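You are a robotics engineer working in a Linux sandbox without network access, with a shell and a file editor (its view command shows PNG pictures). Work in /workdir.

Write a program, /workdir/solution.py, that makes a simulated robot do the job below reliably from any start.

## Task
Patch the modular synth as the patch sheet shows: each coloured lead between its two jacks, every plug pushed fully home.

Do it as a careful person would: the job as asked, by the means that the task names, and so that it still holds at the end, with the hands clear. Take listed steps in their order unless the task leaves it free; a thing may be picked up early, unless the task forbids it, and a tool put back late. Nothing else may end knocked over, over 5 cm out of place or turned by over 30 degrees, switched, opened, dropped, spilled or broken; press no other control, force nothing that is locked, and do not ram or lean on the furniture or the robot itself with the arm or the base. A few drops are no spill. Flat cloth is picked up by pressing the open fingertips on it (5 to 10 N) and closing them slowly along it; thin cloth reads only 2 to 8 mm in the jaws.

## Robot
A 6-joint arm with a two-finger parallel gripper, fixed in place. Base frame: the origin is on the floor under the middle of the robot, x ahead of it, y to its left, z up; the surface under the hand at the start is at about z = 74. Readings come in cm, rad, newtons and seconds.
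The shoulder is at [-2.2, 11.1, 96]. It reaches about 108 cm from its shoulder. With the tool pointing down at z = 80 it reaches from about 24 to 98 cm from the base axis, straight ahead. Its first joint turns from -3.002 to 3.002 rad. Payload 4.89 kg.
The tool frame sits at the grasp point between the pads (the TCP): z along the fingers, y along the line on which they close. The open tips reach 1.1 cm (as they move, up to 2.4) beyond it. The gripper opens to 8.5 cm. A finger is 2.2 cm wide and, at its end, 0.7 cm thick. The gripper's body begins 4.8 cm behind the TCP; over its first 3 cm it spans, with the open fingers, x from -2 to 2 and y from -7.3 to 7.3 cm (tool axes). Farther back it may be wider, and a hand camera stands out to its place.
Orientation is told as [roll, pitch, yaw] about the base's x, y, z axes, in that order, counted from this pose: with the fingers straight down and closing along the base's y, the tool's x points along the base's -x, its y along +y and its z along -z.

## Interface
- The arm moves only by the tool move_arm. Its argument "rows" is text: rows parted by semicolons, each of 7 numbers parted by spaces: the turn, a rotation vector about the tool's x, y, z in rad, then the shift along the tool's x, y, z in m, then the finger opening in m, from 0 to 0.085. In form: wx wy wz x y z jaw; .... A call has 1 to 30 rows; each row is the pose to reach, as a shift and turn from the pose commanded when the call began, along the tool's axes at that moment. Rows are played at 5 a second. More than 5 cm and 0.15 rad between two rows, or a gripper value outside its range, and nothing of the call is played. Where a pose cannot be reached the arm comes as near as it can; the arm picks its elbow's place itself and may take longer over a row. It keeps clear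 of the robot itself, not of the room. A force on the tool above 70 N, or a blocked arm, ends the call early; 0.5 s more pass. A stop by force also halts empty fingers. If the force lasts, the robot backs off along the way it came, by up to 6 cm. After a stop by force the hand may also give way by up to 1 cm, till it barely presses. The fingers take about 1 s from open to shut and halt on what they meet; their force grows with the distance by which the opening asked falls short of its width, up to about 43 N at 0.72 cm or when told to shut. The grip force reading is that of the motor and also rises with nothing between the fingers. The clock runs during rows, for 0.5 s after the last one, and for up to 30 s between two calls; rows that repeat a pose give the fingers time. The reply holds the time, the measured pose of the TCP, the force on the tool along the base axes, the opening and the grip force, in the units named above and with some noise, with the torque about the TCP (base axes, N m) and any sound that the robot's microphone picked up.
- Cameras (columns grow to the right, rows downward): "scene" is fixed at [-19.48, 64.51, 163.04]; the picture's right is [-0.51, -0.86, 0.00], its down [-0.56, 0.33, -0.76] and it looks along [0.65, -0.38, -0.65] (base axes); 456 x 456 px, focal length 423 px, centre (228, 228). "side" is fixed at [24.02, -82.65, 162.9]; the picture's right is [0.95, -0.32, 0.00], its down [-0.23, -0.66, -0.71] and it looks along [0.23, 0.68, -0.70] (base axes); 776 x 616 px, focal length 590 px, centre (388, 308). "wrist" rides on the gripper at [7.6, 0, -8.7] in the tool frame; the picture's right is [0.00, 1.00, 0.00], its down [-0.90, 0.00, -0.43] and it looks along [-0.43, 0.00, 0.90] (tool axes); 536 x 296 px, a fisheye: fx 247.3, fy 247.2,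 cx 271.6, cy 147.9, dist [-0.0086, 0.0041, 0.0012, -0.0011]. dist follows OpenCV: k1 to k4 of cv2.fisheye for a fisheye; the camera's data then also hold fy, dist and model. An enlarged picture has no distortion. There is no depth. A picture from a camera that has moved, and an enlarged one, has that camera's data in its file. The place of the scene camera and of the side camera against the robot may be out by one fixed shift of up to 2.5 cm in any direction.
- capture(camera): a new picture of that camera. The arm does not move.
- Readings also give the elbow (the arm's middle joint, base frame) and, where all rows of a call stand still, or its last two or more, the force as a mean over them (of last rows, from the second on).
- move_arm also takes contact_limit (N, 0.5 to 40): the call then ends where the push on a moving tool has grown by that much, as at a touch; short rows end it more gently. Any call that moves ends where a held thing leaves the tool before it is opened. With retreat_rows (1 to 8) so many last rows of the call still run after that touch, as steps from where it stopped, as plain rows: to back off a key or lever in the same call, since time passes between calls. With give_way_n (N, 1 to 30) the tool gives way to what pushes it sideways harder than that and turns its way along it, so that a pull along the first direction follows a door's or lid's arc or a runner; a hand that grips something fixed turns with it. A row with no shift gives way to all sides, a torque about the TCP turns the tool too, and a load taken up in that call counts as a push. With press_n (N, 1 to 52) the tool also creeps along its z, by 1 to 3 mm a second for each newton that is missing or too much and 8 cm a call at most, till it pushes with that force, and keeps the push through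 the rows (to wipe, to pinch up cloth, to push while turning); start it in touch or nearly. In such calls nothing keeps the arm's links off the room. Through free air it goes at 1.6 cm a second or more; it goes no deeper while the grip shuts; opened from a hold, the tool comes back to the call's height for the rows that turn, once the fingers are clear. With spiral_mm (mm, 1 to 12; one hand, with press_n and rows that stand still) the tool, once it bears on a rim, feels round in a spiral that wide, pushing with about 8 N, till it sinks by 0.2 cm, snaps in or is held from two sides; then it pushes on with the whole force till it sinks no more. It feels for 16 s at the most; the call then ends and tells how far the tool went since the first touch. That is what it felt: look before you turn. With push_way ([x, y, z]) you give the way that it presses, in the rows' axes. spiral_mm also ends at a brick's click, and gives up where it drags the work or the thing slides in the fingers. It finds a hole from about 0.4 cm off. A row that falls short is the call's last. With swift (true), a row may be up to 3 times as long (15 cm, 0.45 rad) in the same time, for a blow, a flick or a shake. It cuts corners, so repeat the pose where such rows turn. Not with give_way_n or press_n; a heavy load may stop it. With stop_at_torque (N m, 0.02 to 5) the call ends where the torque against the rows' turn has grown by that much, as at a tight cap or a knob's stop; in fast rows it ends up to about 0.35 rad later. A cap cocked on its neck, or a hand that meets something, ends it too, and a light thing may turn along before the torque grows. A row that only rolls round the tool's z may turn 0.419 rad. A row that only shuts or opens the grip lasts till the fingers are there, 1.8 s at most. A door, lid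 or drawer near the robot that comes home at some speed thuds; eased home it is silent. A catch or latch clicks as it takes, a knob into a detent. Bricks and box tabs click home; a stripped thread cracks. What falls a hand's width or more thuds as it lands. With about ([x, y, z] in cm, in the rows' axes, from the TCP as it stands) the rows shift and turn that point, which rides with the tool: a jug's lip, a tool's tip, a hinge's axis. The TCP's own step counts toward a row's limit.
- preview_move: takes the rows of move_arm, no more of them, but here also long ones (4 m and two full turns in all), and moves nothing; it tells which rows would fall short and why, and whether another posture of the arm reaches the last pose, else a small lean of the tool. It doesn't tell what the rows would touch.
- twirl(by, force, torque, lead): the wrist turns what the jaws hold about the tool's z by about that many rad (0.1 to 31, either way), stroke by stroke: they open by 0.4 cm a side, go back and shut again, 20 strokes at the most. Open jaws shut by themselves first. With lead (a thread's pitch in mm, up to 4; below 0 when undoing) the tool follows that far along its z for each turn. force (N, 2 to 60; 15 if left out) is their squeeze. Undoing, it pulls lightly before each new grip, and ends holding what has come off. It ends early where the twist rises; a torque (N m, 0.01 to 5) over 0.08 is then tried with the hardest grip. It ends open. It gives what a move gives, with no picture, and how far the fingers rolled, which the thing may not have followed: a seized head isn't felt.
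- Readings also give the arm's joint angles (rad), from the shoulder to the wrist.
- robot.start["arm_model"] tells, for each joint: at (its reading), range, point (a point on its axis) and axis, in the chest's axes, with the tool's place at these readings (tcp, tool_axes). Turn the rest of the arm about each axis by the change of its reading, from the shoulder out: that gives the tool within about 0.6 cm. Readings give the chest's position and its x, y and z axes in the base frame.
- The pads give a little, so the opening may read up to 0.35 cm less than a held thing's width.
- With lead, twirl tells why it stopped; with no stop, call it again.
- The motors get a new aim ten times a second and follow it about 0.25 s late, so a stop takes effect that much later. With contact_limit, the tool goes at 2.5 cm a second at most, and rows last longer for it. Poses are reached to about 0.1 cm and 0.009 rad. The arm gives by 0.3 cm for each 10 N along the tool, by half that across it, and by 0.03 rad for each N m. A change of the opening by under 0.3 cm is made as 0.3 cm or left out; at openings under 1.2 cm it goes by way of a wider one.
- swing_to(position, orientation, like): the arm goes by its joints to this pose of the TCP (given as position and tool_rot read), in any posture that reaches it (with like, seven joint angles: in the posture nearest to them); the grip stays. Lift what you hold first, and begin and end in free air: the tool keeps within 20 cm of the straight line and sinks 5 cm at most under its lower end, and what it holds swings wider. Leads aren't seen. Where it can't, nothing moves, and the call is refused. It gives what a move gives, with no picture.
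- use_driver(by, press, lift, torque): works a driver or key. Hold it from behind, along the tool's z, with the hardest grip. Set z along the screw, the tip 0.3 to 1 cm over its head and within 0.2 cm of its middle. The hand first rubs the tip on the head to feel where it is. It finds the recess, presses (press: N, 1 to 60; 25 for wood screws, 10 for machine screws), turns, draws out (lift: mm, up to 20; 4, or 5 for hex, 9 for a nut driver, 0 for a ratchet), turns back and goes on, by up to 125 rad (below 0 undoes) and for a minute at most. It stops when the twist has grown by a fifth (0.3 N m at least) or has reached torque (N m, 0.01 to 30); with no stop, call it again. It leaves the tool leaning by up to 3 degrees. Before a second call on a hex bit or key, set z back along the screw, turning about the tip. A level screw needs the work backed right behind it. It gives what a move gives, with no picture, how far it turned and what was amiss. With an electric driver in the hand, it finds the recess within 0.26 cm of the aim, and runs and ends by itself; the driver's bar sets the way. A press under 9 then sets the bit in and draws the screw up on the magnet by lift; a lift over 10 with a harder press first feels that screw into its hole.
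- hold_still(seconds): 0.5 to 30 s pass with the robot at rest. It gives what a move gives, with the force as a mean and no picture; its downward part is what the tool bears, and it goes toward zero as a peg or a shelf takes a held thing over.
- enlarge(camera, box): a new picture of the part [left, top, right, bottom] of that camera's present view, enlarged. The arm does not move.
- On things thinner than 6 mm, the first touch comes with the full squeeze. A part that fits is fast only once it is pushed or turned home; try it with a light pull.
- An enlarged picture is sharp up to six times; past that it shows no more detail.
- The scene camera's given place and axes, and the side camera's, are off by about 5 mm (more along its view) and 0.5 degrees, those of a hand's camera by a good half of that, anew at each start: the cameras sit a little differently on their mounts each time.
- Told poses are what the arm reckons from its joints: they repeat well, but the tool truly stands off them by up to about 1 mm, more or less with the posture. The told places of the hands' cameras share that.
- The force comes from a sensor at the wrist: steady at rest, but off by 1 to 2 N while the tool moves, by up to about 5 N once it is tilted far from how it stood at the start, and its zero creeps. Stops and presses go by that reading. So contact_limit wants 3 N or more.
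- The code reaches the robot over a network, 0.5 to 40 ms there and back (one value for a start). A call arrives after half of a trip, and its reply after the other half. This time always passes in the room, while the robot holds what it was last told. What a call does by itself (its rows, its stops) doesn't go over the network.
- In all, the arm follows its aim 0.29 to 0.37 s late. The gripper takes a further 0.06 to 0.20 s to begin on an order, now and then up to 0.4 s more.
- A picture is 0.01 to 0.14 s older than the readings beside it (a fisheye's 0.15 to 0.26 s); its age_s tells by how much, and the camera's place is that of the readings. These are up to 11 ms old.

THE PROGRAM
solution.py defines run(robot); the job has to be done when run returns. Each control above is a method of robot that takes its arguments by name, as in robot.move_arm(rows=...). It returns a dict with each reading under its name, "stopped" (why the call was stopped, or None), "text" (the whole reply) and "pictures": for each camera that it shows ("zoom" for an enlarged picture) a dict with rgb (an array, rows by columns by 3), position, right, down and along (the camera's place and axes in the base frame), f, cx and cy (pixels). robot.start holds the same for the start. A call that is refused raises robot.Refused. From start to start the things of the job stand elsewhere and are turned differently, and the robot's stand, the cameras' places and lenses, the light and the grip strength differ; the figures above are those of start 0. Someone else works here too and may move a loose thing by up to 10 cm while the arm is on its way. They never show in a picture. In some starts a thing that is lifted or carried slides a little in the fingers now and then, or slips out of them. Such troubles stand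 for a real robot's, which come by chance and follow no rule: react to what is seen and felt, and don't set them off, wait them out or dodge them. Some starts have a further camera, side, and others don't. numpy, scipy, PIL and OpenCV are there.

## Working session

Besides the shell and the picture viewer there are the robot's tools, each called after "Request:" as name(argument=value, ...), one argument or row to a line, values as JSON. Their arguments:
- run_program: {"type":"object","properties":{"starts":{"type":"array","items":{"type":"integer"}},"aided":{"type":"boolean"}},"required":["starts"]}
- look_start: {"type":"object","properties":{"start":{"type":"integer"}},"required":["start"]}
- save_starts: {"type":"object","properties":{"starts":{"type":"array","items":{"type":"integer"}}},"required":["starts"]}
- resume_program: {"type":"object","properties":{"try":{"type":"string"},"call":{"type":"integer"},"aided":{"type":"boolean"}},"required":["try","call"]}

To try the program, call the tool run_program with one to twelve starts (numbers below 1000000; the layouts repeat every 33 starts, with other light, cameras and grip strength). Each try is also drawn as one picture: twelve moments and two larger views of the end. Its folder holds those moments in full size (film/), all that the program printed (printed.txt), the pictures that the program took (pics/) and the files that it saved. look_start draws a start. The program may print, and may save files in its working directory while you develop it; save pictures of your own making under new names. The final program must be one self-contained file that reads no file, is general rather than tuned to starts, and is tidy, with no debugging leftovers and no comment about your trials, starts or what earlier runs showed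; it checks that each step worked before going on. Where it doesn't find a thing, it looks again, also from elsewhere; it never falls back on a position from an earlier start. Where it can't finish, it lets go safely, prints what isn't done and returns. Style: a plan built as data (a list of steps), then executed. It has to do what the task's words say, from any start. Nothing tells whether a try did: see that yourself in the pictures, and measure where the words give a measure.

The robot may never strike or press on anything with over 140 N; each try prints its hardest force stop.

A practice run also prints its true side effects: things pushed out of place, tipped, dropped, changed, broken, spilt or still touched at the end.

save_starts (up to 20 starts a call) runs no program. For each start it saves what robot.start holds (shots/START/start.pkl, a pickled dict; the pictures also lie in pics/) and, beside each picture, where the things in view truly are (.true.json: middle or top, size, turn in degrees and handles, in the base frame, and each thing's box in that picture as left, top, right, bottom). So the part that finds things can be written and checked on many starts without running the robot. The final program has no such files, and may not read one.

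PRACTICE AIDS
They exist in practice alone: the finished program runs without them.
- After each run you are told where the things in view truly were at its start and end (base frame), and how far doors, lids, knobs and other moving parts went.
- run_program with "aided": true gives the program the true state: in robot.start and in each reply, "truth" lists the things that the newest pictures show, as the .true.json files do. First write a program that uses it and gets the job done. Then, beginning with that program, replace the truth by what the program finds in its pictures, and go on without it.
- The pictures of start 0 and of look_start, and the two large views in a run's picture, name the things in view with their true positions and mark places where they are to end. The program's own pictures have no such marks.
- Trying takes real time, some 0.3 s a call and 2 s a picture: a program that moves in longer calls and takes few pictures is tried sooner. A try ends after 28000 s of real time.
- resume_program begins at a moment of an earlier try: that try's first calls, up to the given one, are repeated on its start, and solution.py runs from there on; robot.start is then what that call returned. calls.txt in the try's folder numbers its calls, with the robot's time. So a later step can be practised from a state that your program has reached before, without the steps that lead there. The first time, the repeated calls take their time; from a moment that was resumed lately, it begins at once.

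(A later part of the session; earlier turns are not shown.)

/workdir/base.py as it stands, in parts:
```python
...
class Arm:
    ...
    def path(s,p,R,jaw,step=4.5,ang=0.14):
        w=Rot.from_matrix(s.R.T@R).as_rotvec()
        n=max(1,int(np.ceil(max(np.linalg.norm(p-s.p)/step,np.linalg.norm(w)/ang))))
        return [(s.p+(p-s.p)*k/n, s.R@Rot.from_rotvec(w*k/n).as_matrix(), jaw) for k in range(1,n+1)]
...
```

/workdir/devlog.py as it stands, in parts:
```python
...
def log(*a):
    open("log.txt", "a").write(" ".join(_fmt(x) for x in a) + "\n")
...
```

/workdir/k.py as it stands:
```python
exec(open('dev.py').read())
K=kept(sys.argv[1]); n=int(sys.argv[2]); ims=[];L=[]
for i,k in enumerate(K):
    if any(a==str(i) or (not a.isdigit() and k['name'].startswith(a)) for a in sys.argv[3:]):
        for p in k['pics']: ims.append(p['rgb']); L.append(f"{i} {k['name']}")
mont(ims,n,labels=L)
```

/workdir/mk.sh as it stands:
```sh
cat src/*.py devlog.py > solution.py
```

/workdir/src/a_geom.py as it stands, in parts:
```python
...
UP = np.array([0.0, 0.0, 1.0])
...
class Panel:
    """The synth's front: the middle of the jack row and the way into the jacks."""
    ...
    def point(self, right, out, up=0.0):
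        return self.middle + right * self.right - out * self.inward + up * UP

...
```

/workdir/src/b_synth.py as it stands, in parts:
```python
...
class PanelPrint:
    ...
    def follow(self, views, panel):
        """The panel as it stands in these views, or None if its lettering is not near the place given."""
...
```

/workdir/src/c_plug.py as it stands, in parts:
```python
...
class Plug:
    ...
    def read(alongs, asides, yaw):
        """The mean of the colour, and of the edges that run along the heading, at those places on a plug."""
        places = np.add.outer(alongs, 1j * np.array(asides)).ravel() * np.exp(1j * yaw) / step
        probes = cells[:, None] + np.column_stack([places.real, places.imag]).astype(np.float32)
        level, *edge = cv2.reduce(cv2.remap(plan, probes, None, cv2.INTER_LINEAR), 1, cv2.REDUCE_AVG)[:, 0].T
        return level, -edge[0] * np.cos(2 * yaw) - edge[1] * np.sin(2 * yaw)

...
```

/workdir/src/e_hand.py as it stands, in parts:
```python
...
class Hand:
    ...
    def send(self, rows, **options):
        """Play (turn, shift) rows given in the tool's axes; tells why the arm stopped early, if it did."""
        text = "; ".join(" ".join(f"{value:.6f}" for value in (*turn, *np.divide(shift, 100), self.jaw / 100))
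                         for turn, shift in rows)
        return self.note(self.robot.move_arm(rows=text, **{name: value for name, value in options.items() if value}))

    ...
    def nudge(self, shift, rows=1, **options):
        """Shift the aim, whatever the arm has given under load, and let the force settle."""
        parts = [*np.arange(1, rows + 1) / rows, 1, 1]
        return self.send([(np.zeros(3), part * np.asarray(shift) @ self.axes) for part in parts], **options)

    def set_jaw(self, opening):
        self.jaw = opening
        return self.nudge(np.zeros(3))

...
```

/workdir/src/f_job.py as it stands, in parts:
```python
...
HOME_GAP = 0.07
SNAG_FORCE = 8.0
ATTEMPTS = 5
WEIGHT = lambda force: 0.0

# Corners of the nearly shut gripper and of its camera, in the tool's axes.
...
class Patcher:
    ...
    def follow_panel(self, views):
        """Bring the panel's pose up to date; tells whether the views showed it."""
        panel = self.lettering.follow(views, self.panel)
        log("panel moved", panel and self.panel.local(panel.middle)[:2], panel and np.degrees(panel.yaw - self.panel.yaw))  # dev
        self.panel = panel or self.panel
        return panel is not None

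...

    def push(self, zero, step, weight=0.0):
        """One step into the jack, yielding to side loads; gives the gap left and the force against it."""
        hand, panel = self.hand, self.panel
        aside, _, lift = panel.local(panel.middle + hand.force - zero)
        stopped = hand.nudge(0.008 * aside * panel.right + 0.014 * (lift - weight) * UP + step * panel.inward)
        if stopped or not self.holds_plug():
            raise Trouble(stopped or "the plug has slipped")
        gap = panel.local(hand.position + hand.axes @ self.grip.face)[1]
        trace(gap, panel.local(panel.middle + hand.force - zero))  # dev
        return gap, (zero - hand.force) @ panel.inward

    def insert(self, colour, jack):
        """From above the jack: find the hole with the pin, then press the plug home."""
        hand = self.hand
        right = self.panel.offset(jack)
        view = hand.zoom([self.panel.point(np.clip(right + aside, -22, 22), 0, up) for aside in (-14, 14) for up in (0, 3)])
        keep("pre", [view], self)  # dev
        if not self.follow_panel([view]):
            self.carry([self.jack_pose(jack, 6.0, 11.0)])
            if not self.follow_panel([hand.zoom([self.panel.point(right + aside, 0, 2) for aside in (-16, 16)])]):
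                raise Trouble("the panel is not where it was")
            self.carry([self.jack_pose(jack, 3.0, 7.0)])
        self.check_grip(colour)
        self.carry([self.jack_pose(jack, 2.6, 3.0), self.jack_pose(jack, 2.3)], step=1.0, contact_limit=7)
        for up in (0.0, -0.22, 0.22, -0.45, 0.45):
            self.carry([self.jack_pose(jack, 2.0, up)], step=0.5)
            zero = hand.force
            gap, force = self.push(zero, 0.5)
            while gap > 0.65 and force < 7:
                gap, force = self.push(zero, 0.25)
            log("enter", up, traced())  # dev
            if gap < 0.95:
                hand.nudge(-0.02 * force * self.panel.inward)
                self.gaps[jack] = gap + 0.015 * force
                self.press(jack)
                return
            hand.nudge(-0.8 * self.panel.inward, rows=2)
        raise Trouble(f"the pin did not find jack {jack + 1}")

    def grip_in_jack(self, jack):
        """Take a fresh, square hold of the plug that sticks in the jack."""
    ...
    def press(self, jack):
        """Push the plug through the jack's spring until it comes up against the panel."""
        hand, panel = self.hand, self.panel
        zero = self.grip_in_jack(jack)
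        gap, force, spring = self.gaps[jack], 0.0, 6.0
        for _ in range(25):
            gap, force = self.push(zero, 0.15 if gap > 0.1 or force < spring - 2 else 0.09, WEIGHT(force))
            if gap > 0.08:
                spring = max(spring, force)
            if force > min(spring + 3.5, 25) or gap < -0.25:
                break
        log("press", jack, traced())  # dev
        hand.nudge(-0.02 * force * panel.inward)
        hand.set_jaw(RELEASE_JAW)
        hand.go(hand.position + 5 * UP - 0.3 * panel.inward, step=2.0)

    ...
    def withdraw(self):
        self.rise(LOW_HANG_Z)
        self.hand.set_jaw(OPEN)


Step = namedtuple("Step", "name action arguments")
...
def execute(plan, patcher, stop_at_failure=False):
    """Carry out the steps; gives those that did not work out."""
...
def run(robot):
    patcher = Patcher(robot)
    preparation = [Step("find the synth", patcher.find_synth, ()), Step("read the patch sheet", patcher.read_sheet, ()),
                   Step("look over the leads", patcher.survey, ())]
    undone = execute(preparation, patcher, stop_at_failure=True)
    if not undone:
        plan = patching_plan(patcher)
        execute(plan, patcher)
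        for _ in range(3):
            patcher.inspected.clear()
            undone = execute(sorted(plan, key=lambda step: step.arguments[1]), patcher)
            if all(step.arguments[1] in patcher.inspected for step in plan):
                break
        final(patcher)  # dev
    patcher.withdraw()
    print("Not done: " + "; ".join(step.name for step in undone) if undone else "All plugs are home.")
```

```bash
cd /workdir && python3 - <<'EOF'
import re
p='src/e_hand.py'; s=open(p).read()
s=s.replace('''    def set_jaw(self, opening):''','''    def twist(self, shift, pivot, angle):
        """Shift the aim while rolling to and fro about the line along the tool's x through the pivot."""
        swings = [0.5, 1, 1, 0.3, -0.4, -1, -1, -0.3, 0.4, 1, 1, 0.3, -0.4, -1, -1, -0.5, 0, 0, 0]
        rows = []
        for index, swing in enumerate(swings):
            roll = Rotation.from_rotvec([swing * angle, 0, 0])
            rows.append((roll.as_rotvec(), pivot - roll.apply(pivot) + min((index + 3) / 14, 1) * shift @ self.axes))
        return self.send(rows)

    def set_jaw(self, opening):''')
open(p,'w').write(s)
p='src/f_job.py'; s=open(p).read()
s=s.replace("WEIGHT = lambda force: 0.0\n","")
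s=s.replace("SNAG_FORCE = 8.0\n","SNAG_FORCE, EASY_PUSH, FIRM_PUSH = 8.0, 8.5, 13.0\nTWIST = np.radians(12)\n")
s=s.replace('''    def push(self, zero, step, weight=0.0):''','''    def push(self, zero, step, twisting=False):''')
s=s.replace('''        stopped = hand.nudge(0.008 * aside * panel.right + 0.014 * (lift - weight) * UP + step * panel.inward)
''','''        shift = 0.008 * aside * panel.right + 0.014 * lift * UP + step * panel.inward
        stopped = hand.twist(shift, self.grip.face, TWIST) if twisting else hand.nudge(shift)
''')
old=s[s.index('        """Push the plug through the jack\'s spring'):s.index('        log("press", jack')]
new='''        """Push the plug up against the panel; a stiff one is twisted to and fro, lest the push shove the synth."""
        hand, panel = self.hand, self.panel
        zero = self.grip_in_jack(jack)
        force = 0.0
        for _ in range(20):
            twisting = force > EASY_PUSH
            gap, force = self.push(zero, np.clip(0.15 - 0.02 * (force - EASY_PUSH), 0.08, 0.15), twisting)
            TRACE[-1] += "t" * twisting  # dev
            if gap < -0.1 or twisting and force > FIRM_PUSH + 20 * max(gap - 0.15, 0):
                break
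'''
s=s.replace(old,new)
s=s.replace('''        panel = self.lettering.follow(views, self.panel)
''','''        trials = (Panel(self.panel.point(0, out), self.panel.yaw) for out in (0.0, -0.7, 0.7))
        panel = next(filter(None, (self.lettering.follow(views, trial) for trial in trials)), None)
''')
s=s.replace('''    patcher.withdraw()
''','''    undone += execute([Step("lift the hand clear", patcher.withdraw, ())], patcher)
''')
open(p,'w').write(s)
EOF
sh mk.sh && python3 -c "import solution" && grep -n "def press" -A18 src/f_job.py
```

```text
504:    def press(self, jack):
505-        """Push the plug up against the panel; a stiff one is twisted to and fro, lest the push shove the synth."""
506-        hand, panel = self.hand, self.panel
507-        zero = self.grip_in_jack(jack)
508-        force = 0.0
509-        for _ in range(20):
510-            twisting = force > EASY_PUSH
511-            gap, force = self.push(zero, np.clip(0.15 - 0.02 * (force - EASY_PUSH), 0.08, 0.15), twisting)
512-            TRACE[-1] += "t" * twisting  # dev
513-            if gap < -0.1 or twisting and force > FIRM_PUSH + 20 * max(gap - 0.15, 0):
514-                break
515-        log("press", jack, traced())  # dev
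516-        hand.nudge(-0.02 * force * panel.inward)
517-        hand.set_jaw(RELEASE_JAW)
518-        hand.go(hand.position + 5 * UP - 0.3 * panel.inward, step=2.0)
519-
520-    def fetch(self, colour, jack, mate, attempt):
521-        """Get a plug of the lead into the jack, or the lead into a better place for that."""
522-        half_done = self.gaps.get(mate) is not None
```

Request:
run_program(
  starts=[2,5],
)

```text
start 2: the program crashed; ended at 117 s after 61 calls; force stops 0; side effects: ms pink lead b is still touched; picture: runs/018_start2/film.png
truly, at the start (base frame, cm): blue synth lead middle [44.7, 66.9, 74.2]; blue synth plug middle [55.2, 67.8, 74.5], turned 37.0 degrees; blue synth plug middle [54.7, 63.6, 74.5], turned -6.0 degrees; yellow synth lead middle [58.1, -32.5, 75.1]; yellow synth plug middle [68.3, -30.4, 75.4], turned -44.0 degrees; yellow synth plug middle [68.3, -34.6, 75.4], turned -77.0 degrees; green synth lead middle [58.0, 46.5, 75.1]; green synth plug middle [68.4, 48.6, 75.4], turned 81.0 degrees; green synth plug middle [68.4, 44.4, 75.4], turned -58.0 degrees; red synth lead middle [43.8, 4.0, 75.1]; red synth plug middle [41.7, 14.3, 75.4], turned 162.0 degrees; red synth plug middle [45.9, 14.3, 75.4], turned 167.0 degrees; orange synth lead middle [56.0, -54.2, 74.2]; orange synth plug middle [66.1, -51.6, 74.5], turned -46.0 degrees; orange synth plug middle [66.3, -55.8, 74.5], turned -76.0 degrees; purple synth lead middle [43.8, 35.5, 75.1]
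truly, at the end (base frame, cm): blue synth lead middle [44.7, 66.9, 74.2]; blue synth plug middle [55.2, 67.8, 74.5], turned 37.0 degrees; blue synth plug middle [54.7, 63.6, 74.5], turned -6.0 degrees; yellow synth lead middle [58.1, -32.5, 75.1]; yellow synth plug middle [68.3, -30.4, 75.4], turned -67.0 degrees; yellow synth plug middle [68.3, -34.6, 75.4], turned -79.0 degrees; green synth lead middle [58.0, 46.5, 75.1]; green synth plug middle [68.4, 48.6, 75.4], turned 78.0 degrees; green synth plug middle [68.4, 44.4, 75.4], turned -71.0 degrees; red synth lead middle [43.8, 4.0, 75.1]; red synth plug middle [41.7, 14.3, 75.4], turned 58.0 degrees; red synth plug middle [45.9, 14.3, 75.4], turned 129.0 degrees; orange synth lead middle [56.0, -54.2, 74.2]; orange synth plug middle [66.1, -51.6, 74.5], turned -46.0 degrees; orange synth plug middle [66.3, -55.8, 74.5], turned -76.0 degrees; purple synth lead middle [43.8, 35.5, 75.1]
Traceback (most recent call last):
  File "solution.py", line 1397, in run
    try: _run(Counted(robot))
         ~~~~^^^^^^^^^^^^^^^^
  File "solution.py", line 1349, in run
    execute(plan, patcher)
    ~~~~~~~^^^^^^^^^^^^^^^
  File "solution.py", line 1332, in execute
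    step.action(*step.arguments)
    ~~~~~~~~~~~^^^^^^^^^^^^^^^^^
  File "solution.py", line 1283, in connect
    self.fetch(colour, jack, mate, attempt)
    ~~~~~~~~~~^^^^^^^^^^^^^^^^^^^^^^^^^^^^^
  File "solution.py", line 1267, in fetch
    self.insert(colour, jack)
    ~~~~~~~~~~~^^^^^^^^^^^^^^
  File "solution.py", line 1218, in insert
    self.press(jack)
    ~~~~~~~~~~^^^^^^
  File "solution.py", line 1246, in press
    TRACE[-1] += "t" * twisting  # dev
                 ~~~~^~~~~~~~~~
TypeError: can't multiply sequence by non-int of type 'numpy.bool'

start 5: the program crashed; ended at 123 s after 61 calls; force stops 0; side effects: ms pink lead b is still touched; picture: runs/018_start5/film.png
truly, at the start (base frame, cm): blue synth lead middle [19.8, 86.3, 74.2]; blue synth plug middle [20.1, 96.7, 74.5], turned 120.0 degrees; blue synth plug middle [24.2, 95.8, 74.5], turned 77.0 degrees; yellow synth lead middle [89.5, 22.2, 75.1]; yellow synth plug middle [94.9, 31.2, 75.4], turned 3.0 degrees; yellow synth plug middle [98.0, 28.3, 75.4], turned -30.0 degrees; green synth lead middle [31.6, 76.0, 75.1]; green synth plug middle [37.1, 85.0, 75.4], turned 128.0 degrees; green synth plug middle [40.2, 82.1, 75.4], turned -11.0 degrees; red synth lead middle [53.0, 36.6, 75.1]; red synth plug middle [44.0, 42.2, 75.4], turned -151.0 degrees; red synth plug middle [46.9, 45.2, 75.4], turned -146.0 degrees; orange synth lead middle [107.2, 1.4, 74.2]; orange synth plug middle [106.4, 11.9, 74.5], turned 172.0 degrees; orange synth plug middle [110.6, 11.4, 74.5], turned 172.0 degrees; purple synth lead middle [29.9, 58.2, 75.1]
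truly, at the end (base frame, cm): blue synth lead middle [19.8, 86.3, 74.2]; blue synth plug middle [20.1, 96.7, 74.5], turned 120.0 degrees; blue synth plug middle [24.2, 95.8, 74.5], turned 77.0 degrees; yellow synth lead middle [89.5, 22.2, 75.1]; yellow synth plug middle [94.9, 31.2, 75.4], turned 37.0 degrees; yellow synth plug middle [98.0, 28.3, 75.4], turned -26.0 degrees; green synth lead middle [31.6, 76.0, 75.1]; green synth plug middle [37.1, 85.0, 75.4], turned 129.0 degrees; green synth plug middle [40.2, 82.1, 75.4], turned 9.0 degrees; red synth lead middle [53.0, 36.6, 75.1]; red synth plug middle [44.0, 42.2, 75.4], turned 179.0 degrees; red synth plug middle [46.9, 45.2, 75.4], turned -156.0 degrees; orange synth lead middle [107.2, 1.4, 74.2]; orange synth plug middle [106.4, 11.9, 74.5], turned 172.0 degrees; orange synth plug middle [110.6, 11.4, 74.5], turned 172.0 degrees; purple synth lead middle [29.9, 58.2, 75.1]
Traceback (most recent call last):
  File "solution.py", line 1397, in run
    try: _run(Counted(robot))
         ~~~~^^^^^^^^^^^^^^^^
  File "solution.py", line 1349, in run
    execute(plan, patcher)
    ~~~~~~~^^^^^^^^^^^^^^^
  File "solution.py", line 1332, in execute
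    step.action(*step.arguments)
    ~~~~~~~~~~~^^^^^^^^^^^^^^^^^
  File "solution.py", line 1283, in connect
    self.fetch(colour, jack, mate, attempt)
    ~~~~~~~~~~^^^^^^^^^^^^^^^^^^^^^^^^^^^^^
  File "solution.py", line 1267, in fetch
    self.insert(colour, jack)
    ~~~~~~~~~~~^^^^^^^^^^^^^^
  File "solution.py", line 1218, in insert
    self.press(jack)
    ~~~~~~~~~~^^^^^^
  File "solution.py", line 1246, in press
    TRACE[-1] += "t" * twisting  # dev
                 ~~~~^~~~~~~~~~
TypeError: can't multiply sequence by non-int of type 'numpy.bool'
```

```bash
cd /workdir && sed -i 's/TRACE\[-1\] += "t" \* twisting  # dev/TRACE[-1] += "t" if twisting else ""  # dev/' src/f_job.py && sh mk.sh && python3 -c "import solution"
```

```text
(no output)
```

Request:
run_program(
  starts=[2,5],
)

```text
start 2: the program ran to its end; ended at 1423 s after 719 calls; force stops 0; side effects: none; picture: runs/019_start2/film.png
truly, at the start (base frame, cm): blue synth lead middle [44.7, 66.9, 74.2]; blue synth plug middle [55.2, 67.8, 74.5], turned 37.0 degrees; blue synth plug middle [54.7, 63.6, 74.5], turned -6.0 degrees; yellow synth lead middle [58.1, -32.5, 75.1]; yellow synth plug middle [68.3, -30.4, 75.4], turned -44.0 degrees; yellow synth plug middle [68.3, -34.6, 75.4], turned -77.0 degrees; green synth lead middle [58.0, 46.5, 75.1]; green synth plug middle [68.4, 48.6, 75.4], turned 81.0 degrees; green synth plug middle [68.4, 44.4, 75.4], turned -58.0 degrees; red synth lead middle [43.8, 4.0, 75.1]; red synth plug middle [41.7, 14.3, 75.4], turned 162.0 degrees; red synth plug middle [45.9, 14.3, 75.4], turned 167.0 degrees; orange synth lead middle [56.0, -54.2, 74.2]; orange synth plug middle [66.1, -51.6, 74.5], turned -46.0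 degrees; orange synth plug middle [66.3, -55.8, 74.5], turned -76.0 degrees; purple synth lead middle [43.8, 35.5, 75.1]
truly, at the end (base frame, cm): blue synth lead middle [46.5, 22.6, 82.9]; blue synth plug middle [55.7, 18.8, 84.7], turned -91.0 degrees; blue synth plug middle [55.7, 26.7, 84.7], turned 80.0 degrees; yellow synth lead middle [50.1, 11.9, 83.8]; yellow synth plug middle [55.7, 24.1, 84.7], turned 87.0 degrees; yellow synth plug middle [55.7, 0.3, 84.7], turned -91.0 degrees; green synth lead middle [47.8, 13.3, 82.2]; green synth plug middle [55.7, 5.6, 84.7], turned -89.0 degrees; green synth plug middle [55.7, 21.4, 84.7], turned 80.0 degrees; red synth lead middle [47.5, 10.1, 80.6]; red synth plug middle [55.7, 13.5, 84.7], turned 79.0 degrees; red synth plug middle [55.7, 8.2, 84.7], turned 90.0 degrees; orange synth lead middle [46.7, -0.9, 82.4]; orange synth plug middle [55.8, -5.0, 84.7], turned 88.0 degrees; orange synth plug middle [55.7, 2.9, 84.7], turned 90.0 degrees; purple synth lead middle [47.3, -5.1, 80.9]
All plugs are home.

start 5: the program ran to its end; ended at 1592 s after 772 calls; force stops 0; side effects: none; picture: runs/019_start5/film.png
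truly, at the start (base frame, cm): blue synth lead middle [19.8, 86.3, 74.2]; blue synth plug middle [20.1, 96.7, 74.5], turned 120.0 degrees; blue synth plug middle [24.2, 95.8, 74.5], turned 77.0 degrees; yellow synth lead middle [89.5, 22.2, 75.1]; yellow synth plug middle [94.9, 31.2, 75.4], turned 3.0 degrees; yellow synth plug middle [98.0, 28.3, 75.4], turned -30.0 degrees; green synth lead middle [31.6, 76.0, 75.1]; green synth plug middle [37.1, 85.0, 75.4], turned 128.0 degrees; green synth plug middle [40.2, 82.1, 75.4], turned -11.0 degrees; red synth lead middle [53.0, 36.6, 75.1]; red synth plug middle [44.0, 42.2, 75.4], turned -151.0 degrees; red synth plug middle [46.9, 45.2, 75.4], turned -146.0 degrees; orange synth lead middle [107.2, 1.4, 74.2]; orange synth plug middle [106.4, 11.9, 74.5], turned 172.0 degrees; orange synth plug middle [110.6, 11.4, 74.5], turned 172.0 degrees; purple synth lead middle [29.9, 58.2, 75.1]
truly, at the end (base frame, cm): blue synth lead middle [41.5, 51.6, 82.1]; blue synth plug middle [50.3, 55.6, 84.7], turned -43.0 degrees; blue synth plug middle [44.4, 60.9, 84.7], turned -39.0 degrees; yellow synth lead middle [51.4, 46.9, 83.7]; yellow synth plug middle [46.4, 59.1, 84.7], turned 136.0 degrees; yellow synth plug middle [63.8, 43.0, 84.7], turned 137.0 degrees; green synth lead middle [48.9, 46.0, 82.7]; green synth plug middle [60.0, 46.6, 84.7], turned -44.0 degrees; green synth plug middle [48.3, 57.3, 84.7], turned -42.0 degrees; red synth lead middle [51.1, 43.6, 80.5]; red synth plug middle [54.2, 51.9, 84.7], turned 58.0 degrees; red synth plug middle [58.0, 48.4, 84.7], turned 138.0 degrees; orange synth lead middle [58.6, 35.5, 82.5]; orange synth plug middle [67.8, 39.4, 84.7], turned 136.0 degrees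; orange synth plug middle [61.9, 44.7, 84.7], turned 137.0 degrees; purple synth lead middle [61.7, 33.3, 81.0]
All plugs are home.
```

View /workdir/runs/019_start2/film.png

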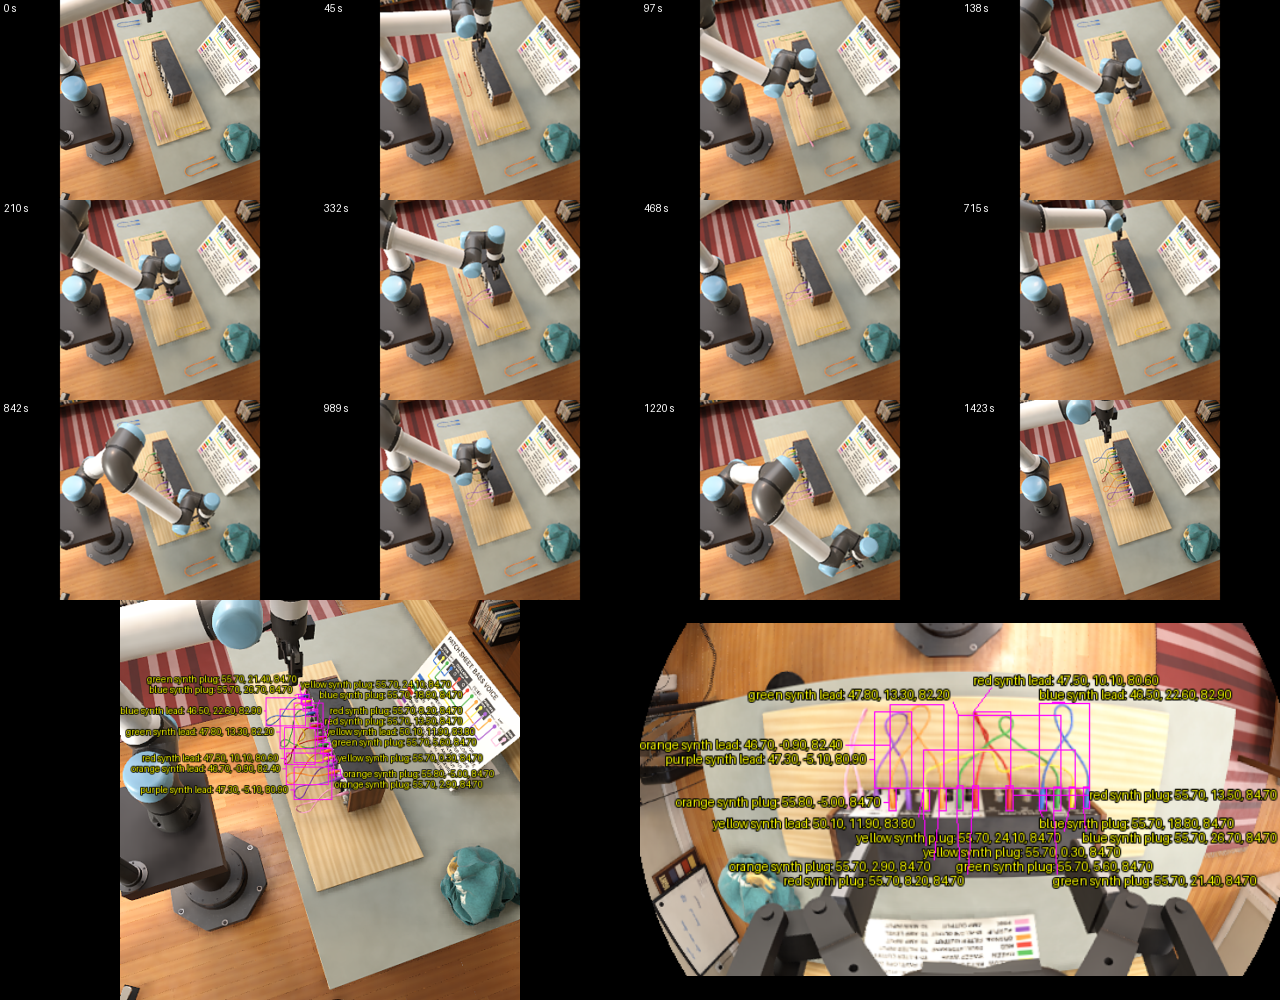

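```bash
cd /workdir; for s in 2 5; do echo == $s; grep -E "TROUBLE|FAILED|FINAL|rake|SHORT|haul|^press|survey" runs/019_start$s/log.txt | cut -c1-230; done; ls runs/019_start2
```

```text
== 2
survey [red 0.88 [-7.27 14.32]] [orange 0.68 [62.63 -10.25]] [purple 0.84 [-38.55 14.32]] [pink 0.80 [38.57 14.24]] [yellow 0.65 [41.59 -12.72]] [blue 0.76 [-56.56 1.45]] [green 0.75 [-41.53 -12.64]]
press 15 0.73:-1,3.1,1 0.66:-0,8.3,1 0.61:0,10.3,2 0.36:-0,5.8,-0t 0.35:1,9.6,-0 0.08:-1,6.5,-0t 0.07:1,9.7,-0 -0.03:-0,11.9,0t -0.09:0,12.5,-0t -0.17:0,12.7,0t
press 14 0.71:-1,3.2,1 0.71:-0,7.0,1 0.65:-1,11.6,0 0.35:-0,4.0,-0t 0.35:-1,10.8,2 0.09:-0,4.0,0t 0.09:-0,10.9,2 -0.12:-0,6.9,0t
press 13 0.67:-1,3.2,1 0.60:-0,7.6,2 0.56:0,9.5,2 0.33:0,6.2,-0t 0.32:1,9.7,-0 0.01:0,6.1,-0t 0.00:1,9.4,-0 -0.06:0,13.3,-0t
press 11 0.64:-1,5.4,1 0.61:-0,9.1,2 0.32:-0,4.3,-0t 0.30:-0,9.7,2 0.07:0,6.3,-0t 0.07:-0,9.7,0 0.03:0,13.1,-0t
press 5 0.66:-1,3.0,1 0.64:-2,8.3,2 0.57:-1,10.2,2 0.26:0,5.9,-1t 0.27:1,9.0,-0 0.07:-0,8.8,-1t 0.04:-0,12.1,-0t -0.00:-0,13.2,-0t
press 7 0.62:-2,3.9,3 0.51:-1,6.9,2 0.43:-0,8.3,1 0.24:-1,8.1,1 0.13:-1,8.4,1 0.02:-1,11.6,2 -0.01:-0,12.7,-0t -0.05:-0,14.3,0t
press 2 0.69:-2,5.3,1 0.68:-0,9.7,2 0.48:-0,6.0,-0t 0.47:-0,12.5,2 0.22:0,5.8,-0t 0.22:-0,11.1,0 0.03:-1,8.9,0t -0.02:-0,11.4,0t -0.04:-1,11.9,0t -0.08:1,14.1,0t
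press 8 0.73:0,6.0,2 0.72:-0,9.3,2 0.60:1,8.0,-0t 0.59:-0,11.3,0 0.34:1,8.4,-0t 0.34:-1,11.8,-0 0.09:0,9.0,-0t 0.04:0,11.2,-0t 0.01:-0,12.7,-0t -0.03:1,14.8,0t
press 1 0.65:-1,3.1,1 0.60:0,8.7,2 0.47:1,6.8,-0t 0.46:-0,11.7,2 0.25:-0,8.7,-0t 0.07:-1,5.9,-0t 0.08:-1,11.3,1 -0.09:-0,9.1,-0t -0.14:-0,12.6,1t
press 10 0.70:-1,3.1,1 0.69:-0,9.5,3 0.53:-0,6.3,0t 0.52:-0,12.9,3 0.35:-1,8.5,-0t 0.34:-1,11.9,0 0.09:1,7.5,0t 0.08:-0,11.4,1 0.00:-1,11.9,0t -0.03:-0,13.3,0t
press 0 0.60:-2,2.7,1 0.50:-1,6.3,2 0.46:-1,7.5,2 0.40:-1,10.0,3 0.08:-1,5.0,-1t 0.07:-0,8.2,0 -0.09:-1,8.4,0 -0.11:-0,10.8,1
press 3 0.72:-2,3.1,1 0.66:-0,7.8,1 0.63:-0,9.4,1 0.42:-0,7.5,-0t 0.42:-1,11.6,2 0.17:1,6.9,-1t 0.17:-1,10.3,-0 -0.03:1,9.5,-0t -0.06:0,12.5,1t -0.07:-0,12.5,0t -0.12:0,14.3,-1t
press 12 0.69:-2,2.7,1 0.69:-1,9.2,2 0.51:-0,6.7,-0t 0.50:-1,13.1,2 0.21:0,7.0,-1t 0.20:-0,9.8,-0 -0.05:-0,7.1,-0t -0.06:-0,10.2,-0 -0.09:1,13.4,0t
press 9 0.74:-1,2.4,1 0.74:-2,5.3,2 0.71:-1,11.7,3 0.54:0,9.7,-0t 0.38:-0,6.2,-1t 0.38:-1,12.8,2 0.16:1,6.9,-0t 0.15:-1,13.1,2 0.09:0,12.3,-0t 0.06:0,13.4,0t
FINAL [0 -0.01] [1 -0.02] [2 -0.00] [3 -0.00] [5 -0.02] [7 -0.00] [8 0.00] [9 0.00] [10 0.00] [11 0.01] [12 -0.02] [13 0.01] [14 0.05] [15 0.00]
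== 5
survey [red 0.68 [-7.37 10.16]] [purple 0.55 [-38.63 14.46]] [green 0.43 [-41.55 -12.58]] [yellow 0.42 [37.39 -12.86]] [orange 0.31 [58.94 -6.06]] [pink 0.59 [38.55 14.18]] [blue 0.42 [-61.88 -9.04]]
press 15 0.60:1,4.3,1 0.54:1,7.1,1 0.50:1,8.3,1 0.38:2,11.3,2 0.07:2,2.9,0t 0.06:2,7.6,2 0.05:1,9.3,1 -0.22:2,9.3,3t
press 14 0.69:1,4.9,3 0.67:0,9.9,2 0.49:2,7.1,1t 0.48:0,10.8,3 0.22:2,4.9,-1t 0.21:1,10.2,-0 0.01:1,8.8,-0t -0.03:1,12.5,0t -0.06:0,13.0,0t -0.12:1,12.7,0t
press 13 0.63:-1,3.9,1 0.55:-2,6.4,2 0.49:-2,8.6,2 0.09:1,1.8,1t 0.08:-1,6.7,0 0.07:0,9.4,0 -0.04:0,12.3,1t -0.08:1,14.2,1t
press 11 0.67:0,4.0,1 0.59:-0,6.6,1 0.46:-1,9.6,2 0.22:0,4.4,-0t 0.22:0,9.4,1 0.00:-1,6.8,0t -0.01:-0,9.4,0 -0.05:-0,12.7,0t -0.09:-0,13.0,1t
press 5 0.67:2,3.5,1 0.64:1,5.5,1 0.51:1,8.0,2 0.45:1,9.6,-0 0.09:1,4.0,0t 0.08:1,7.0,-0 0.01:1,11.1,1 -0.01:0,13.1,1t
press 7 0.59:0,4.6,1 0.56:1,8.9,1 0.27:0,4.3,0t 0.27:1,8.6,2 0.04:0,6.3,0t 0.04:0,12.0,3 0.01:2,12.7,1t -0.02:0,13.2,1t
press 1 0.65:1,3.2,1 0.58:2,5.6,2 0.46:1,7.7,2 0.39:0,9.0,2 0.06:0,3.8,-1t 0.06:-0,5.4,-0 -0.04:0,8.9,1 -0.07:-0,12.0,0t -0.11:2,14.1,1t
press 10 0.71:1,4.5,1 0.67:-0,6.4,1 0.60:-0,9.3,1 0.37:1,7.8,-0t 0.37:1,11.4,1 0.15:1,6.0,-0t 0.14:0,11.4,1 -0.05:-0,9.1,-0t -0.08:0,13.2,1t
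press 2 0.66:1,4.8,1 0.63:0,7.3,1 0.53:1,10.2,2 0.27:1,4.2,-0t 0.26:1,9.8,1 0.03:1,6.8,0t 0.03:1,11.5,0 -0.00:1,13.8,0t
press 8 0.66:0,4.2,1 0.61:-0,6.3,2 0.51:-0,8.8,2 0.21:1,4.5,0t 0.21:-0,6.6,0 0.11:-0,10.1,1 0.01:1,10.7,-0t -0.02:0,12.4,-0t -0.05:-0,15.5,-0t
rake -30.00 None [0.05 -0.02 -0.28]
raked 14.41 stopped in row 5: the force on the tool changed by as much as was asked; the commanded pose now lies on the row's line, as far along as the tool got
# 68 raked 1057.30 call 504
rake -26.00 None [-0.05 -0.08 -0.20]
raked 13.04 stopped in row 6: the force on the tool changed by as much as was asked; the commanded pose now lies on the row's line, as far along as the tool got
# 72 raked 1104.50 call 524
rake -20.00 stopped in row 13: the force on the tool changed by as much as was asked; the commanded pose now lies on the row's line, as far along as the tool got [0.01 0.04 -0.21]
raked 10.40 None
# 76 raked 1153.90 call 544
press 12 0.68:0,4.2,0 0.64:-1,6.1,0 0.54:-0,9.5,1 0.29:2,5.0,0t 0.28:2,8.9,1 0.03:1,5.5,0t 0.02:0,11.4,2 -0.15:1,8.4,-1t
press 9 0.77:2,4.4,1 0.70:2,8.2,2 0.64:0,10.4,2 0.33:1,5.1,-0t 0.33:0,7.9,0 0.20:1,9.6,1 0.13:1,11.5,1t 0.11:0,13.8,1t
press 0 0.58:-0,4.6,1 0.58:-1,7.0,1 0.53:-0,10.1,2 0.33:-0,6.9,-1t 0.33:-0,10.6,1 0.11:-0,9.8,-1t -0.07:-1,8.2,0t -0.08:-0,11.5,0 -0.26:0,9.2,-0t
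press 3 0.64:0,4.5,1 0.54:-0,7.3,2 0.47:-0,9.2,2 0.20:0,4.8,-0t 0.18:-0,9.7,0 -0.01:1,5.5,-1t -0.02:1,10.4,0 -0.05:1,12.8,-0t -0.09:0,14.4,-0t
FINAL [0 0.02] [1 0.01] [2 0.01] [3 0.00] [5 -0.00] [7 0.02] [8 0.02] [9 0.02] [10 0.02] [11 0.03] [12 -0.00] [13 0.01] [14 -0.00] [15 -0.02]
calls.txt
film
film.png
kept.pkl
log.txt
pics
printed.txt
solution.py
```

```bash
cd /workdir && ls -la --time-style=full-iso runs/019_start2 runs/019_start5 | cut -c30-; head -5 runs/019_start2/calls.txt | cut -c1-200; grep "^#" runs/019_start2/log.txt | awk '{printf "%s:%s:%s ", $3,$4,$6}'; echo; sed -n 30,95p runs/019_start2/calls.txt | cut -c1-90
```

```text
 4096 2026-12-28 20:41:09.121206368 +0000 .
 4096 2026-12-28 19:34:59.341061275 +0000 ..
15030 1970-01-01 00:00:00.000000000 +0000 calls.txt
 4096 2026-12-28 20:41:08.881206359 +0000 film
40438 1970-01-01 00:00:00.000000000 +0000 film.png
75775 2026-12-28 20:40:30.673204962 +0000 kept.pkl
12497 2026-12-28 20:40:28.513204883 +0000 log.txt
12288 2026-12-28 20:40:28.491777428 +0000 pics
   20 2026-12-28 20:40:30.645204961 +0000 printed.txt
72344 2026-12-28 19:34:58.966305626 +0000 solution.py



 4096 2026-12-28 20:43:16.173211011 +0000 .
 4096 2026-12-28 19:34:59.341061275 +0000 ..
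16185 1970-01-01 00:00:00.000000000 +0000 calls.txt
 4096 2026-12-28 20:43:16.101211009 +0000 film
71995 1970-01-01 00:00:00.000000000 +0000 film.png
81522 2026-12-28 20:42:38.197209623 +0000 kept.pkl
13586 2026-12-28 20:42:36.081209546 +0000 log.txt
12288 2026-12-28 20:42:36.060920754 +0000 pics
   20 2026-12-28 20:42:38.169209622 +0000 printed.txt
72344 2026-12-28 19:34:59.348477573 +0000 solution.py
1 1.6 s move_arm
2 4.1 s move_arm
3 4.1 s capture
4 6.9 s move_arm
5 6.9 s enlarge
row:6.90:5 ref:25.10:21 wide:32.90:26 wide:45.00:28 wide:55.00:30 wide:62.20:32 nearpink:69.70:36 lastpink:74.50:39 pre:96.80:47 heldpink:96.80:48 check:150.80:77 wide:156.10:80 nearpink:163.40:84 lastpink:170.00:87 pre:198.30:93 heldpink:198.30:94 check:245.90:122 wide:252.30:125 nearpurple:259.00:129 lastpurple:264.40:132 pre:289.10:140 heldpurple:289.10:141 check:333.70:168 wide:338.40:171 nearpurple:343.90:175 lastpurple:349.10:178 pre:375.50:184 heldpurple:375.50:185 check:420.50:212 wide:425.30:215 nearred:432.40:219 lastred:437.80:222 pre:480.00:230 heldred:480.00:231 check:529.40:259 wide:533.80:262 nearred:540.40:266 lastred:545.60:269 pre:572.90:275 heldred:572.90:276 check:614.80:303 wide:620.10:306 neargreen:624.70:310 lastgreen:632.60:313 pre:652.40:321 heldgreen:652.40:322 check:711.10:352 wide:717.00:355 neargreen:722.70:359 lastgreen:728.00:362 pre:757.40:368 heldgreen:757.40:369 check:816.10:399 wide:822.30:402 nearyellow:827.30:406 lastyellow:832.70:409 pre:858.00:417 heldyellow:858.00:418 check:911.80:447 wide:917.00:450 nearyellow:923.30:454 lastyellow:928.60:457 pre:964.20:463 heldyellow:964.20:464 check:1019.10:494 wide:1025.30:497 nearblue:1029.90:501 lastblue:1035.40:504 pre:1054.80:512 heldblue:1054.80:513 check:1093.50:540 wide:1098.50:543 nearblue:1104.30:547 lastblue:1109.30:550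 pre:1137.10:556 heldblue:1137.10:557 check:1195.40:587 wide:1201.90:590 nearorange:1207.70:594 lastorange:1214.20:597 pre:1234.00:605 heldorange:1234.00:606 check:1284.10:635 wide:1288.60:638 nearorange:1295.20:642 lastorange:1300.30:645 pre:1329.50:651 heldorange:1329.50:652 check:1385.10:682 check:1389.60:686 check:1393.40:690 check:1396.70:694 check:1400.80:698 check:1404.20:702 check:1408.00:706 check:1411.70:710 check:1415.50:714 end:1419.90:717 
30 55.0 s enlarge
31 62.2 s move_arm
32 62.2 s enlarge
33 67.9 s move_arm
34 67.9 s enlarge
35 69.7 s move_arm
36 69.7 s enlarge
37 72.3 s move_arm
38 74.5 s move_arm
39 74.5 s enlarge
40 77.7 s move_arm
41 80.1 s move_arm
42 81.3 s move_arm
43 83.2 s move_arm
44 86.4 s move_arm
45 91.8 s move_arm
46 96.8 s move_arm
47 96.8 s enlarge
48 96.9 s enlarge
49 100.8 s move_arm
50 102.0 s move_arm
51 103.2 s move_arm
52 104.4 s move_arm
53 105.6 s move_arm
54 106.8 s move_arm
55 108.1 s move_arm
56 109.3 s move_arm
57 111.1 s move_arm
58 112.3 s move_arm
59 113.9 s move_arm
60 115.1 s move_arm
61 116.4 s move_arm
62 117.6 s move_arm
63 122.0 s move_arm
64 123.2 s move_arm
65 127.6 s move_arm
66 128.8 s move_arm
67 133.2 s move_arm
68 137.6 s move_arm
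69 142.1 s move_arm
70 143.3 s move_arm
71 144.7 s move_arm
72 146.3 s move_arm
73 147.7 s move_arm
74 149.1 s move_arm
75 149.1 s enlarge
76 150.8 s move_arm
77 150.8 s enlarge
78 153.2 s move_arm
79 156.1 s move_arm
80 156.1 s enlarge
81 161.8 s move_arm
82 161.8 s enlarge
83 163.4 s move_arm
84 163.4 s enlarge
85 167.2 s move_arm
86 170.0 s move_arm
87 170.0 s enlarge
88 173.2 s move_arm
89 175.7 s move_arm
90 176.9 s move_arm
91 178.6 s move_arm
92 198.3 s move_arm
93 198.3 s enlarge
94 198.3 s enlarge
95 202.2 s move_arm
```

```bash
cd /workdir && for d in runs/00[5-9]* runs/01*; do echo "$d start $(stat -c %y $d/solution.py | cut -c12-19) firstpic $(ls -tr $d/pics/* 2>/dev/null | head -1 | xargs stat -c %y | cut -c12-19) end $(stat -c %y $d/printed.txt | cut -c12-19) $(tail -1 $d/calls.txt)"; done; nproc; uptime; df -h /workdir | tail -1
```

```text
runs/005_start0 start 12:06:53 firstpic 00:00:00 end 12:07:14 36 15.5 s enlarge
runs/006_start0 start 12:09:27 firstpic 00:00:00 end 12:10:00 18 21.1 s enlarge
runs/007_start0 start 12:11:06 firstpic 00:00:00 end 12:12:29 42 47.1 s enlarge
runs/008_start0 start 12:16:36 firstpic 00:00:00 end 12:16:54 27 36.4 s capture
runs/008_start18 start 12:16:37 firstpic 00:00:00 end 12:16:53 15 19.4 s enlarge
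runs/008_start32 start 12:16:37 firstpic 00:00:00 end 12:16:53 15 19.4 s enlarge
runs/009_start1 start 12:18:38 firstpic 00:00:00 end 12:18:57 26 35.9 s enlarge
runs/009_start10 start 12:18:38 firstpic 00:00:00 end 12:18:57 26 36.0 s enlarge
runs/009_start13 start 12:18:38 firstpic 00:00:00 end 12:18:56 26 37.0 s enlarge
runs/009_start18 start 12:19:15 firstpic 00:00:00 end 12:19:33 26 37.4 s enlarge
runs/009_start21 start 12:18:57 firstpic 00:00:00 end 12:19:16 26 36.2 s enlarge
runs/009_start25 start 12:19:15 firstpic 00:00:00 end 12:19:33 26 37.0 s enlarge
runs/009_start28 start 12:18:56 firstpic 00:00:00 end 12:19:14 26 36.5 s enlarge
runs/009_start32 start 12:18:57 firstpic 00:00:00 end 12:19:16 26 36.4 s enlarge
runs/009_start34 start 12:18:38 firstpic 00:00:00 end 12:18:57 26 36.1 s enlarge
runs/009_start6 start 12:18:57 firstpic 00:00:00 end 12:19:16 26 37.0 s enlarge
runs/010_start0 start 12:22:25 firstpic 00:00:00 end 12:22:25 44 61.8 s enlarge
runs/010_start18 start 12:22:25 firstpic 00:00:00 end 12:22:26 44 63.8 s enlarge
runs/011_start0 start 12:29:20 firstpic 00:00:00 end 12:31:40 82 102.4 s enlarge
runs/012_start2 start 12:35:42 firstpic 00:00:00 end 12:35:43 587 816.2 s enlarge
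runs/013_start2 start 13:08:16 firstpic 00:00:00 end 13:08:16 196 268.7 s enlarge
runs/014_start18 start 13:27:13 firstpic 00:00:00 end 17:18:18 6869 12309.7 s move_arm
runs/014_start2 start 13:27:12 firstpic 00:00:00 end 15:26:53 3342 5524.1 s move_arm
runs/014_start5 start 13:27:13 firstpic 00:00:00 end 15:23:57 4203 6561.2 s move_arm
runs/015_start2 start 18:01:05 firstpic 00:00:00 end 18:01:05 603 891.3 s enlarge
runs/016_start2 start 19:12:56 firstpic 00:00:00 end 19:12:57 602 887.6 s enlarge
runs/017_start2 start 19:18:35 firstpic 00:00:00 end 19:18:36 612 913.8 s enlarge
runs/018_start2 start 19:29:45 firstpic 00:00:00 end 19:33:00 61 117.1 s move_arm
runs/018_start5 start 19:29:45 firstpic 00:00:00 end 19:33:07 61 122.5 s move_arm
runs/019_start2 start 19:34:58 firstpic 00:00:00 end 20:40:30 719 1422.8 s move_arm
runs/019_start5 start 19:34:59 firstpic 00:00:00 end 20:42:38 772 1592.4 s move_arm
2
 20:44:51 up  8:47,  0 users,  load average: 0.00, 0.02, 0.00
/dev/vda        252G  5.7G   76G   8% /
```

```bash
cd /workdir && python3 - <<'EOF'
import glob,os,re
import numpy as np
for run in ['019_start2','019_start5']:
    calls=[l.split() for l in open(f'runs/{run}/calls.txt')]
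    pc=[(int(c[0]),float(c[1])) for c in calls if c[3] in('enlarge','capture')]
    fs=sorted(glob.glob(f'runs/{run}/pics/*.png'),key=os.path.getmtime)
    fs=[f for f in fs if not os.path.basename(f).startswith('000')]
    print(len(pc),len(fs))
    t=[os.path.getmtime(f) for f in fs]; t0=t[0]
    print(' '.join(f"{c[0]}/{c[1]:.0f}/{x-t0:.0f}" for c,x in list(zip(pc,t))[::4]))
EOF
```

```text
143 143
3/4/0 11/13/0 19/22/0 28/45/0 36/70/0 75/149/0 84/163/0 120/244/0 129/259/0 166/332/0 175/344/0 210/419/0 219/432/0 257/528/0 266/540/0 301/613/0 310/625/0 350/710/0 359/723/0 397/814/0 406/827/0 445/910/0 454/923/0 492/1018/0 501/1030/0 538/1092/0 547/1104/0 585/1194/0 594/1208/0 633/1283/0 642/1295/0 680/1383/0 688/1392/0 696/1399/0 704/1406/0 712/1414/0
163 163
3/6/0 11/15/0 19/24/0 28/48/0 36/74/0 73/144/0 82/158/0 120/250/0 129/265/0 166/343/0 175/356/0 211/435/0 220/449/0 257/540/0 266/553/0 302/637/0 311/650/0 349/729/0 358/743/0 394/830/0 403/843/0 440/914/0 449/927/0 485/1011/0 494/1029/0 509/1069/0 518/1084/0 534/1124/0 549/1165/0 558/1181/0 595/1268/0 604/1282/0 640/1364/0 649/1376/0 688/1456/0 697/1468/0 733/1552/0 741/1560/0 749/1567/0 757/1575/0 765/1583/0
```

```bash
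cd /workdir && python3 - <<'EOF'
p='src/f_job.py'; s=open(p).read()
old=s[s.index('        force = 0.0\n        for _ in range(20):'):s.index('        log("press", jack')]
new='''        gap, force = self.push(zero, 0.25)
        for _ in range(12):
            ahead = np.clip(gap + 0.05, 0.1, 0.25)
            gap, force = self.push(zero, np.clip(ahead + 0.025 * (EASY_PUSH - force), 0.05, 0.3), twisting=True)
            if gap < -0.1 or force > FIRM_PUSH + 20 * max(gap - 0.12, 0):
                break
'''
s=s.replace(old,new)
s=s.replace("SNAG_FORCE, EASY_PUSH, FIRM_PUSH = 8.0, 8.5, 13.0","SNAG_FORCE, EASY_PUSH, FIRM_PUSH = 8.0, 8.5, 11.5")
s=s.replace('''"""Push the plug up against the panel; a stiff one is twisted to and fro, lest the push shove the synth."""''','''"""Push the plug up against the panel, twisting it to and fro, as a bare push would shove the synth."""''')
open(p,'w').write(s)
EOF
sh mk.sh && python3 -c "import solution" && python3 k.py 019_start5 4 66 67 68 70 71 72 75 76
```

```text
(no output)
```

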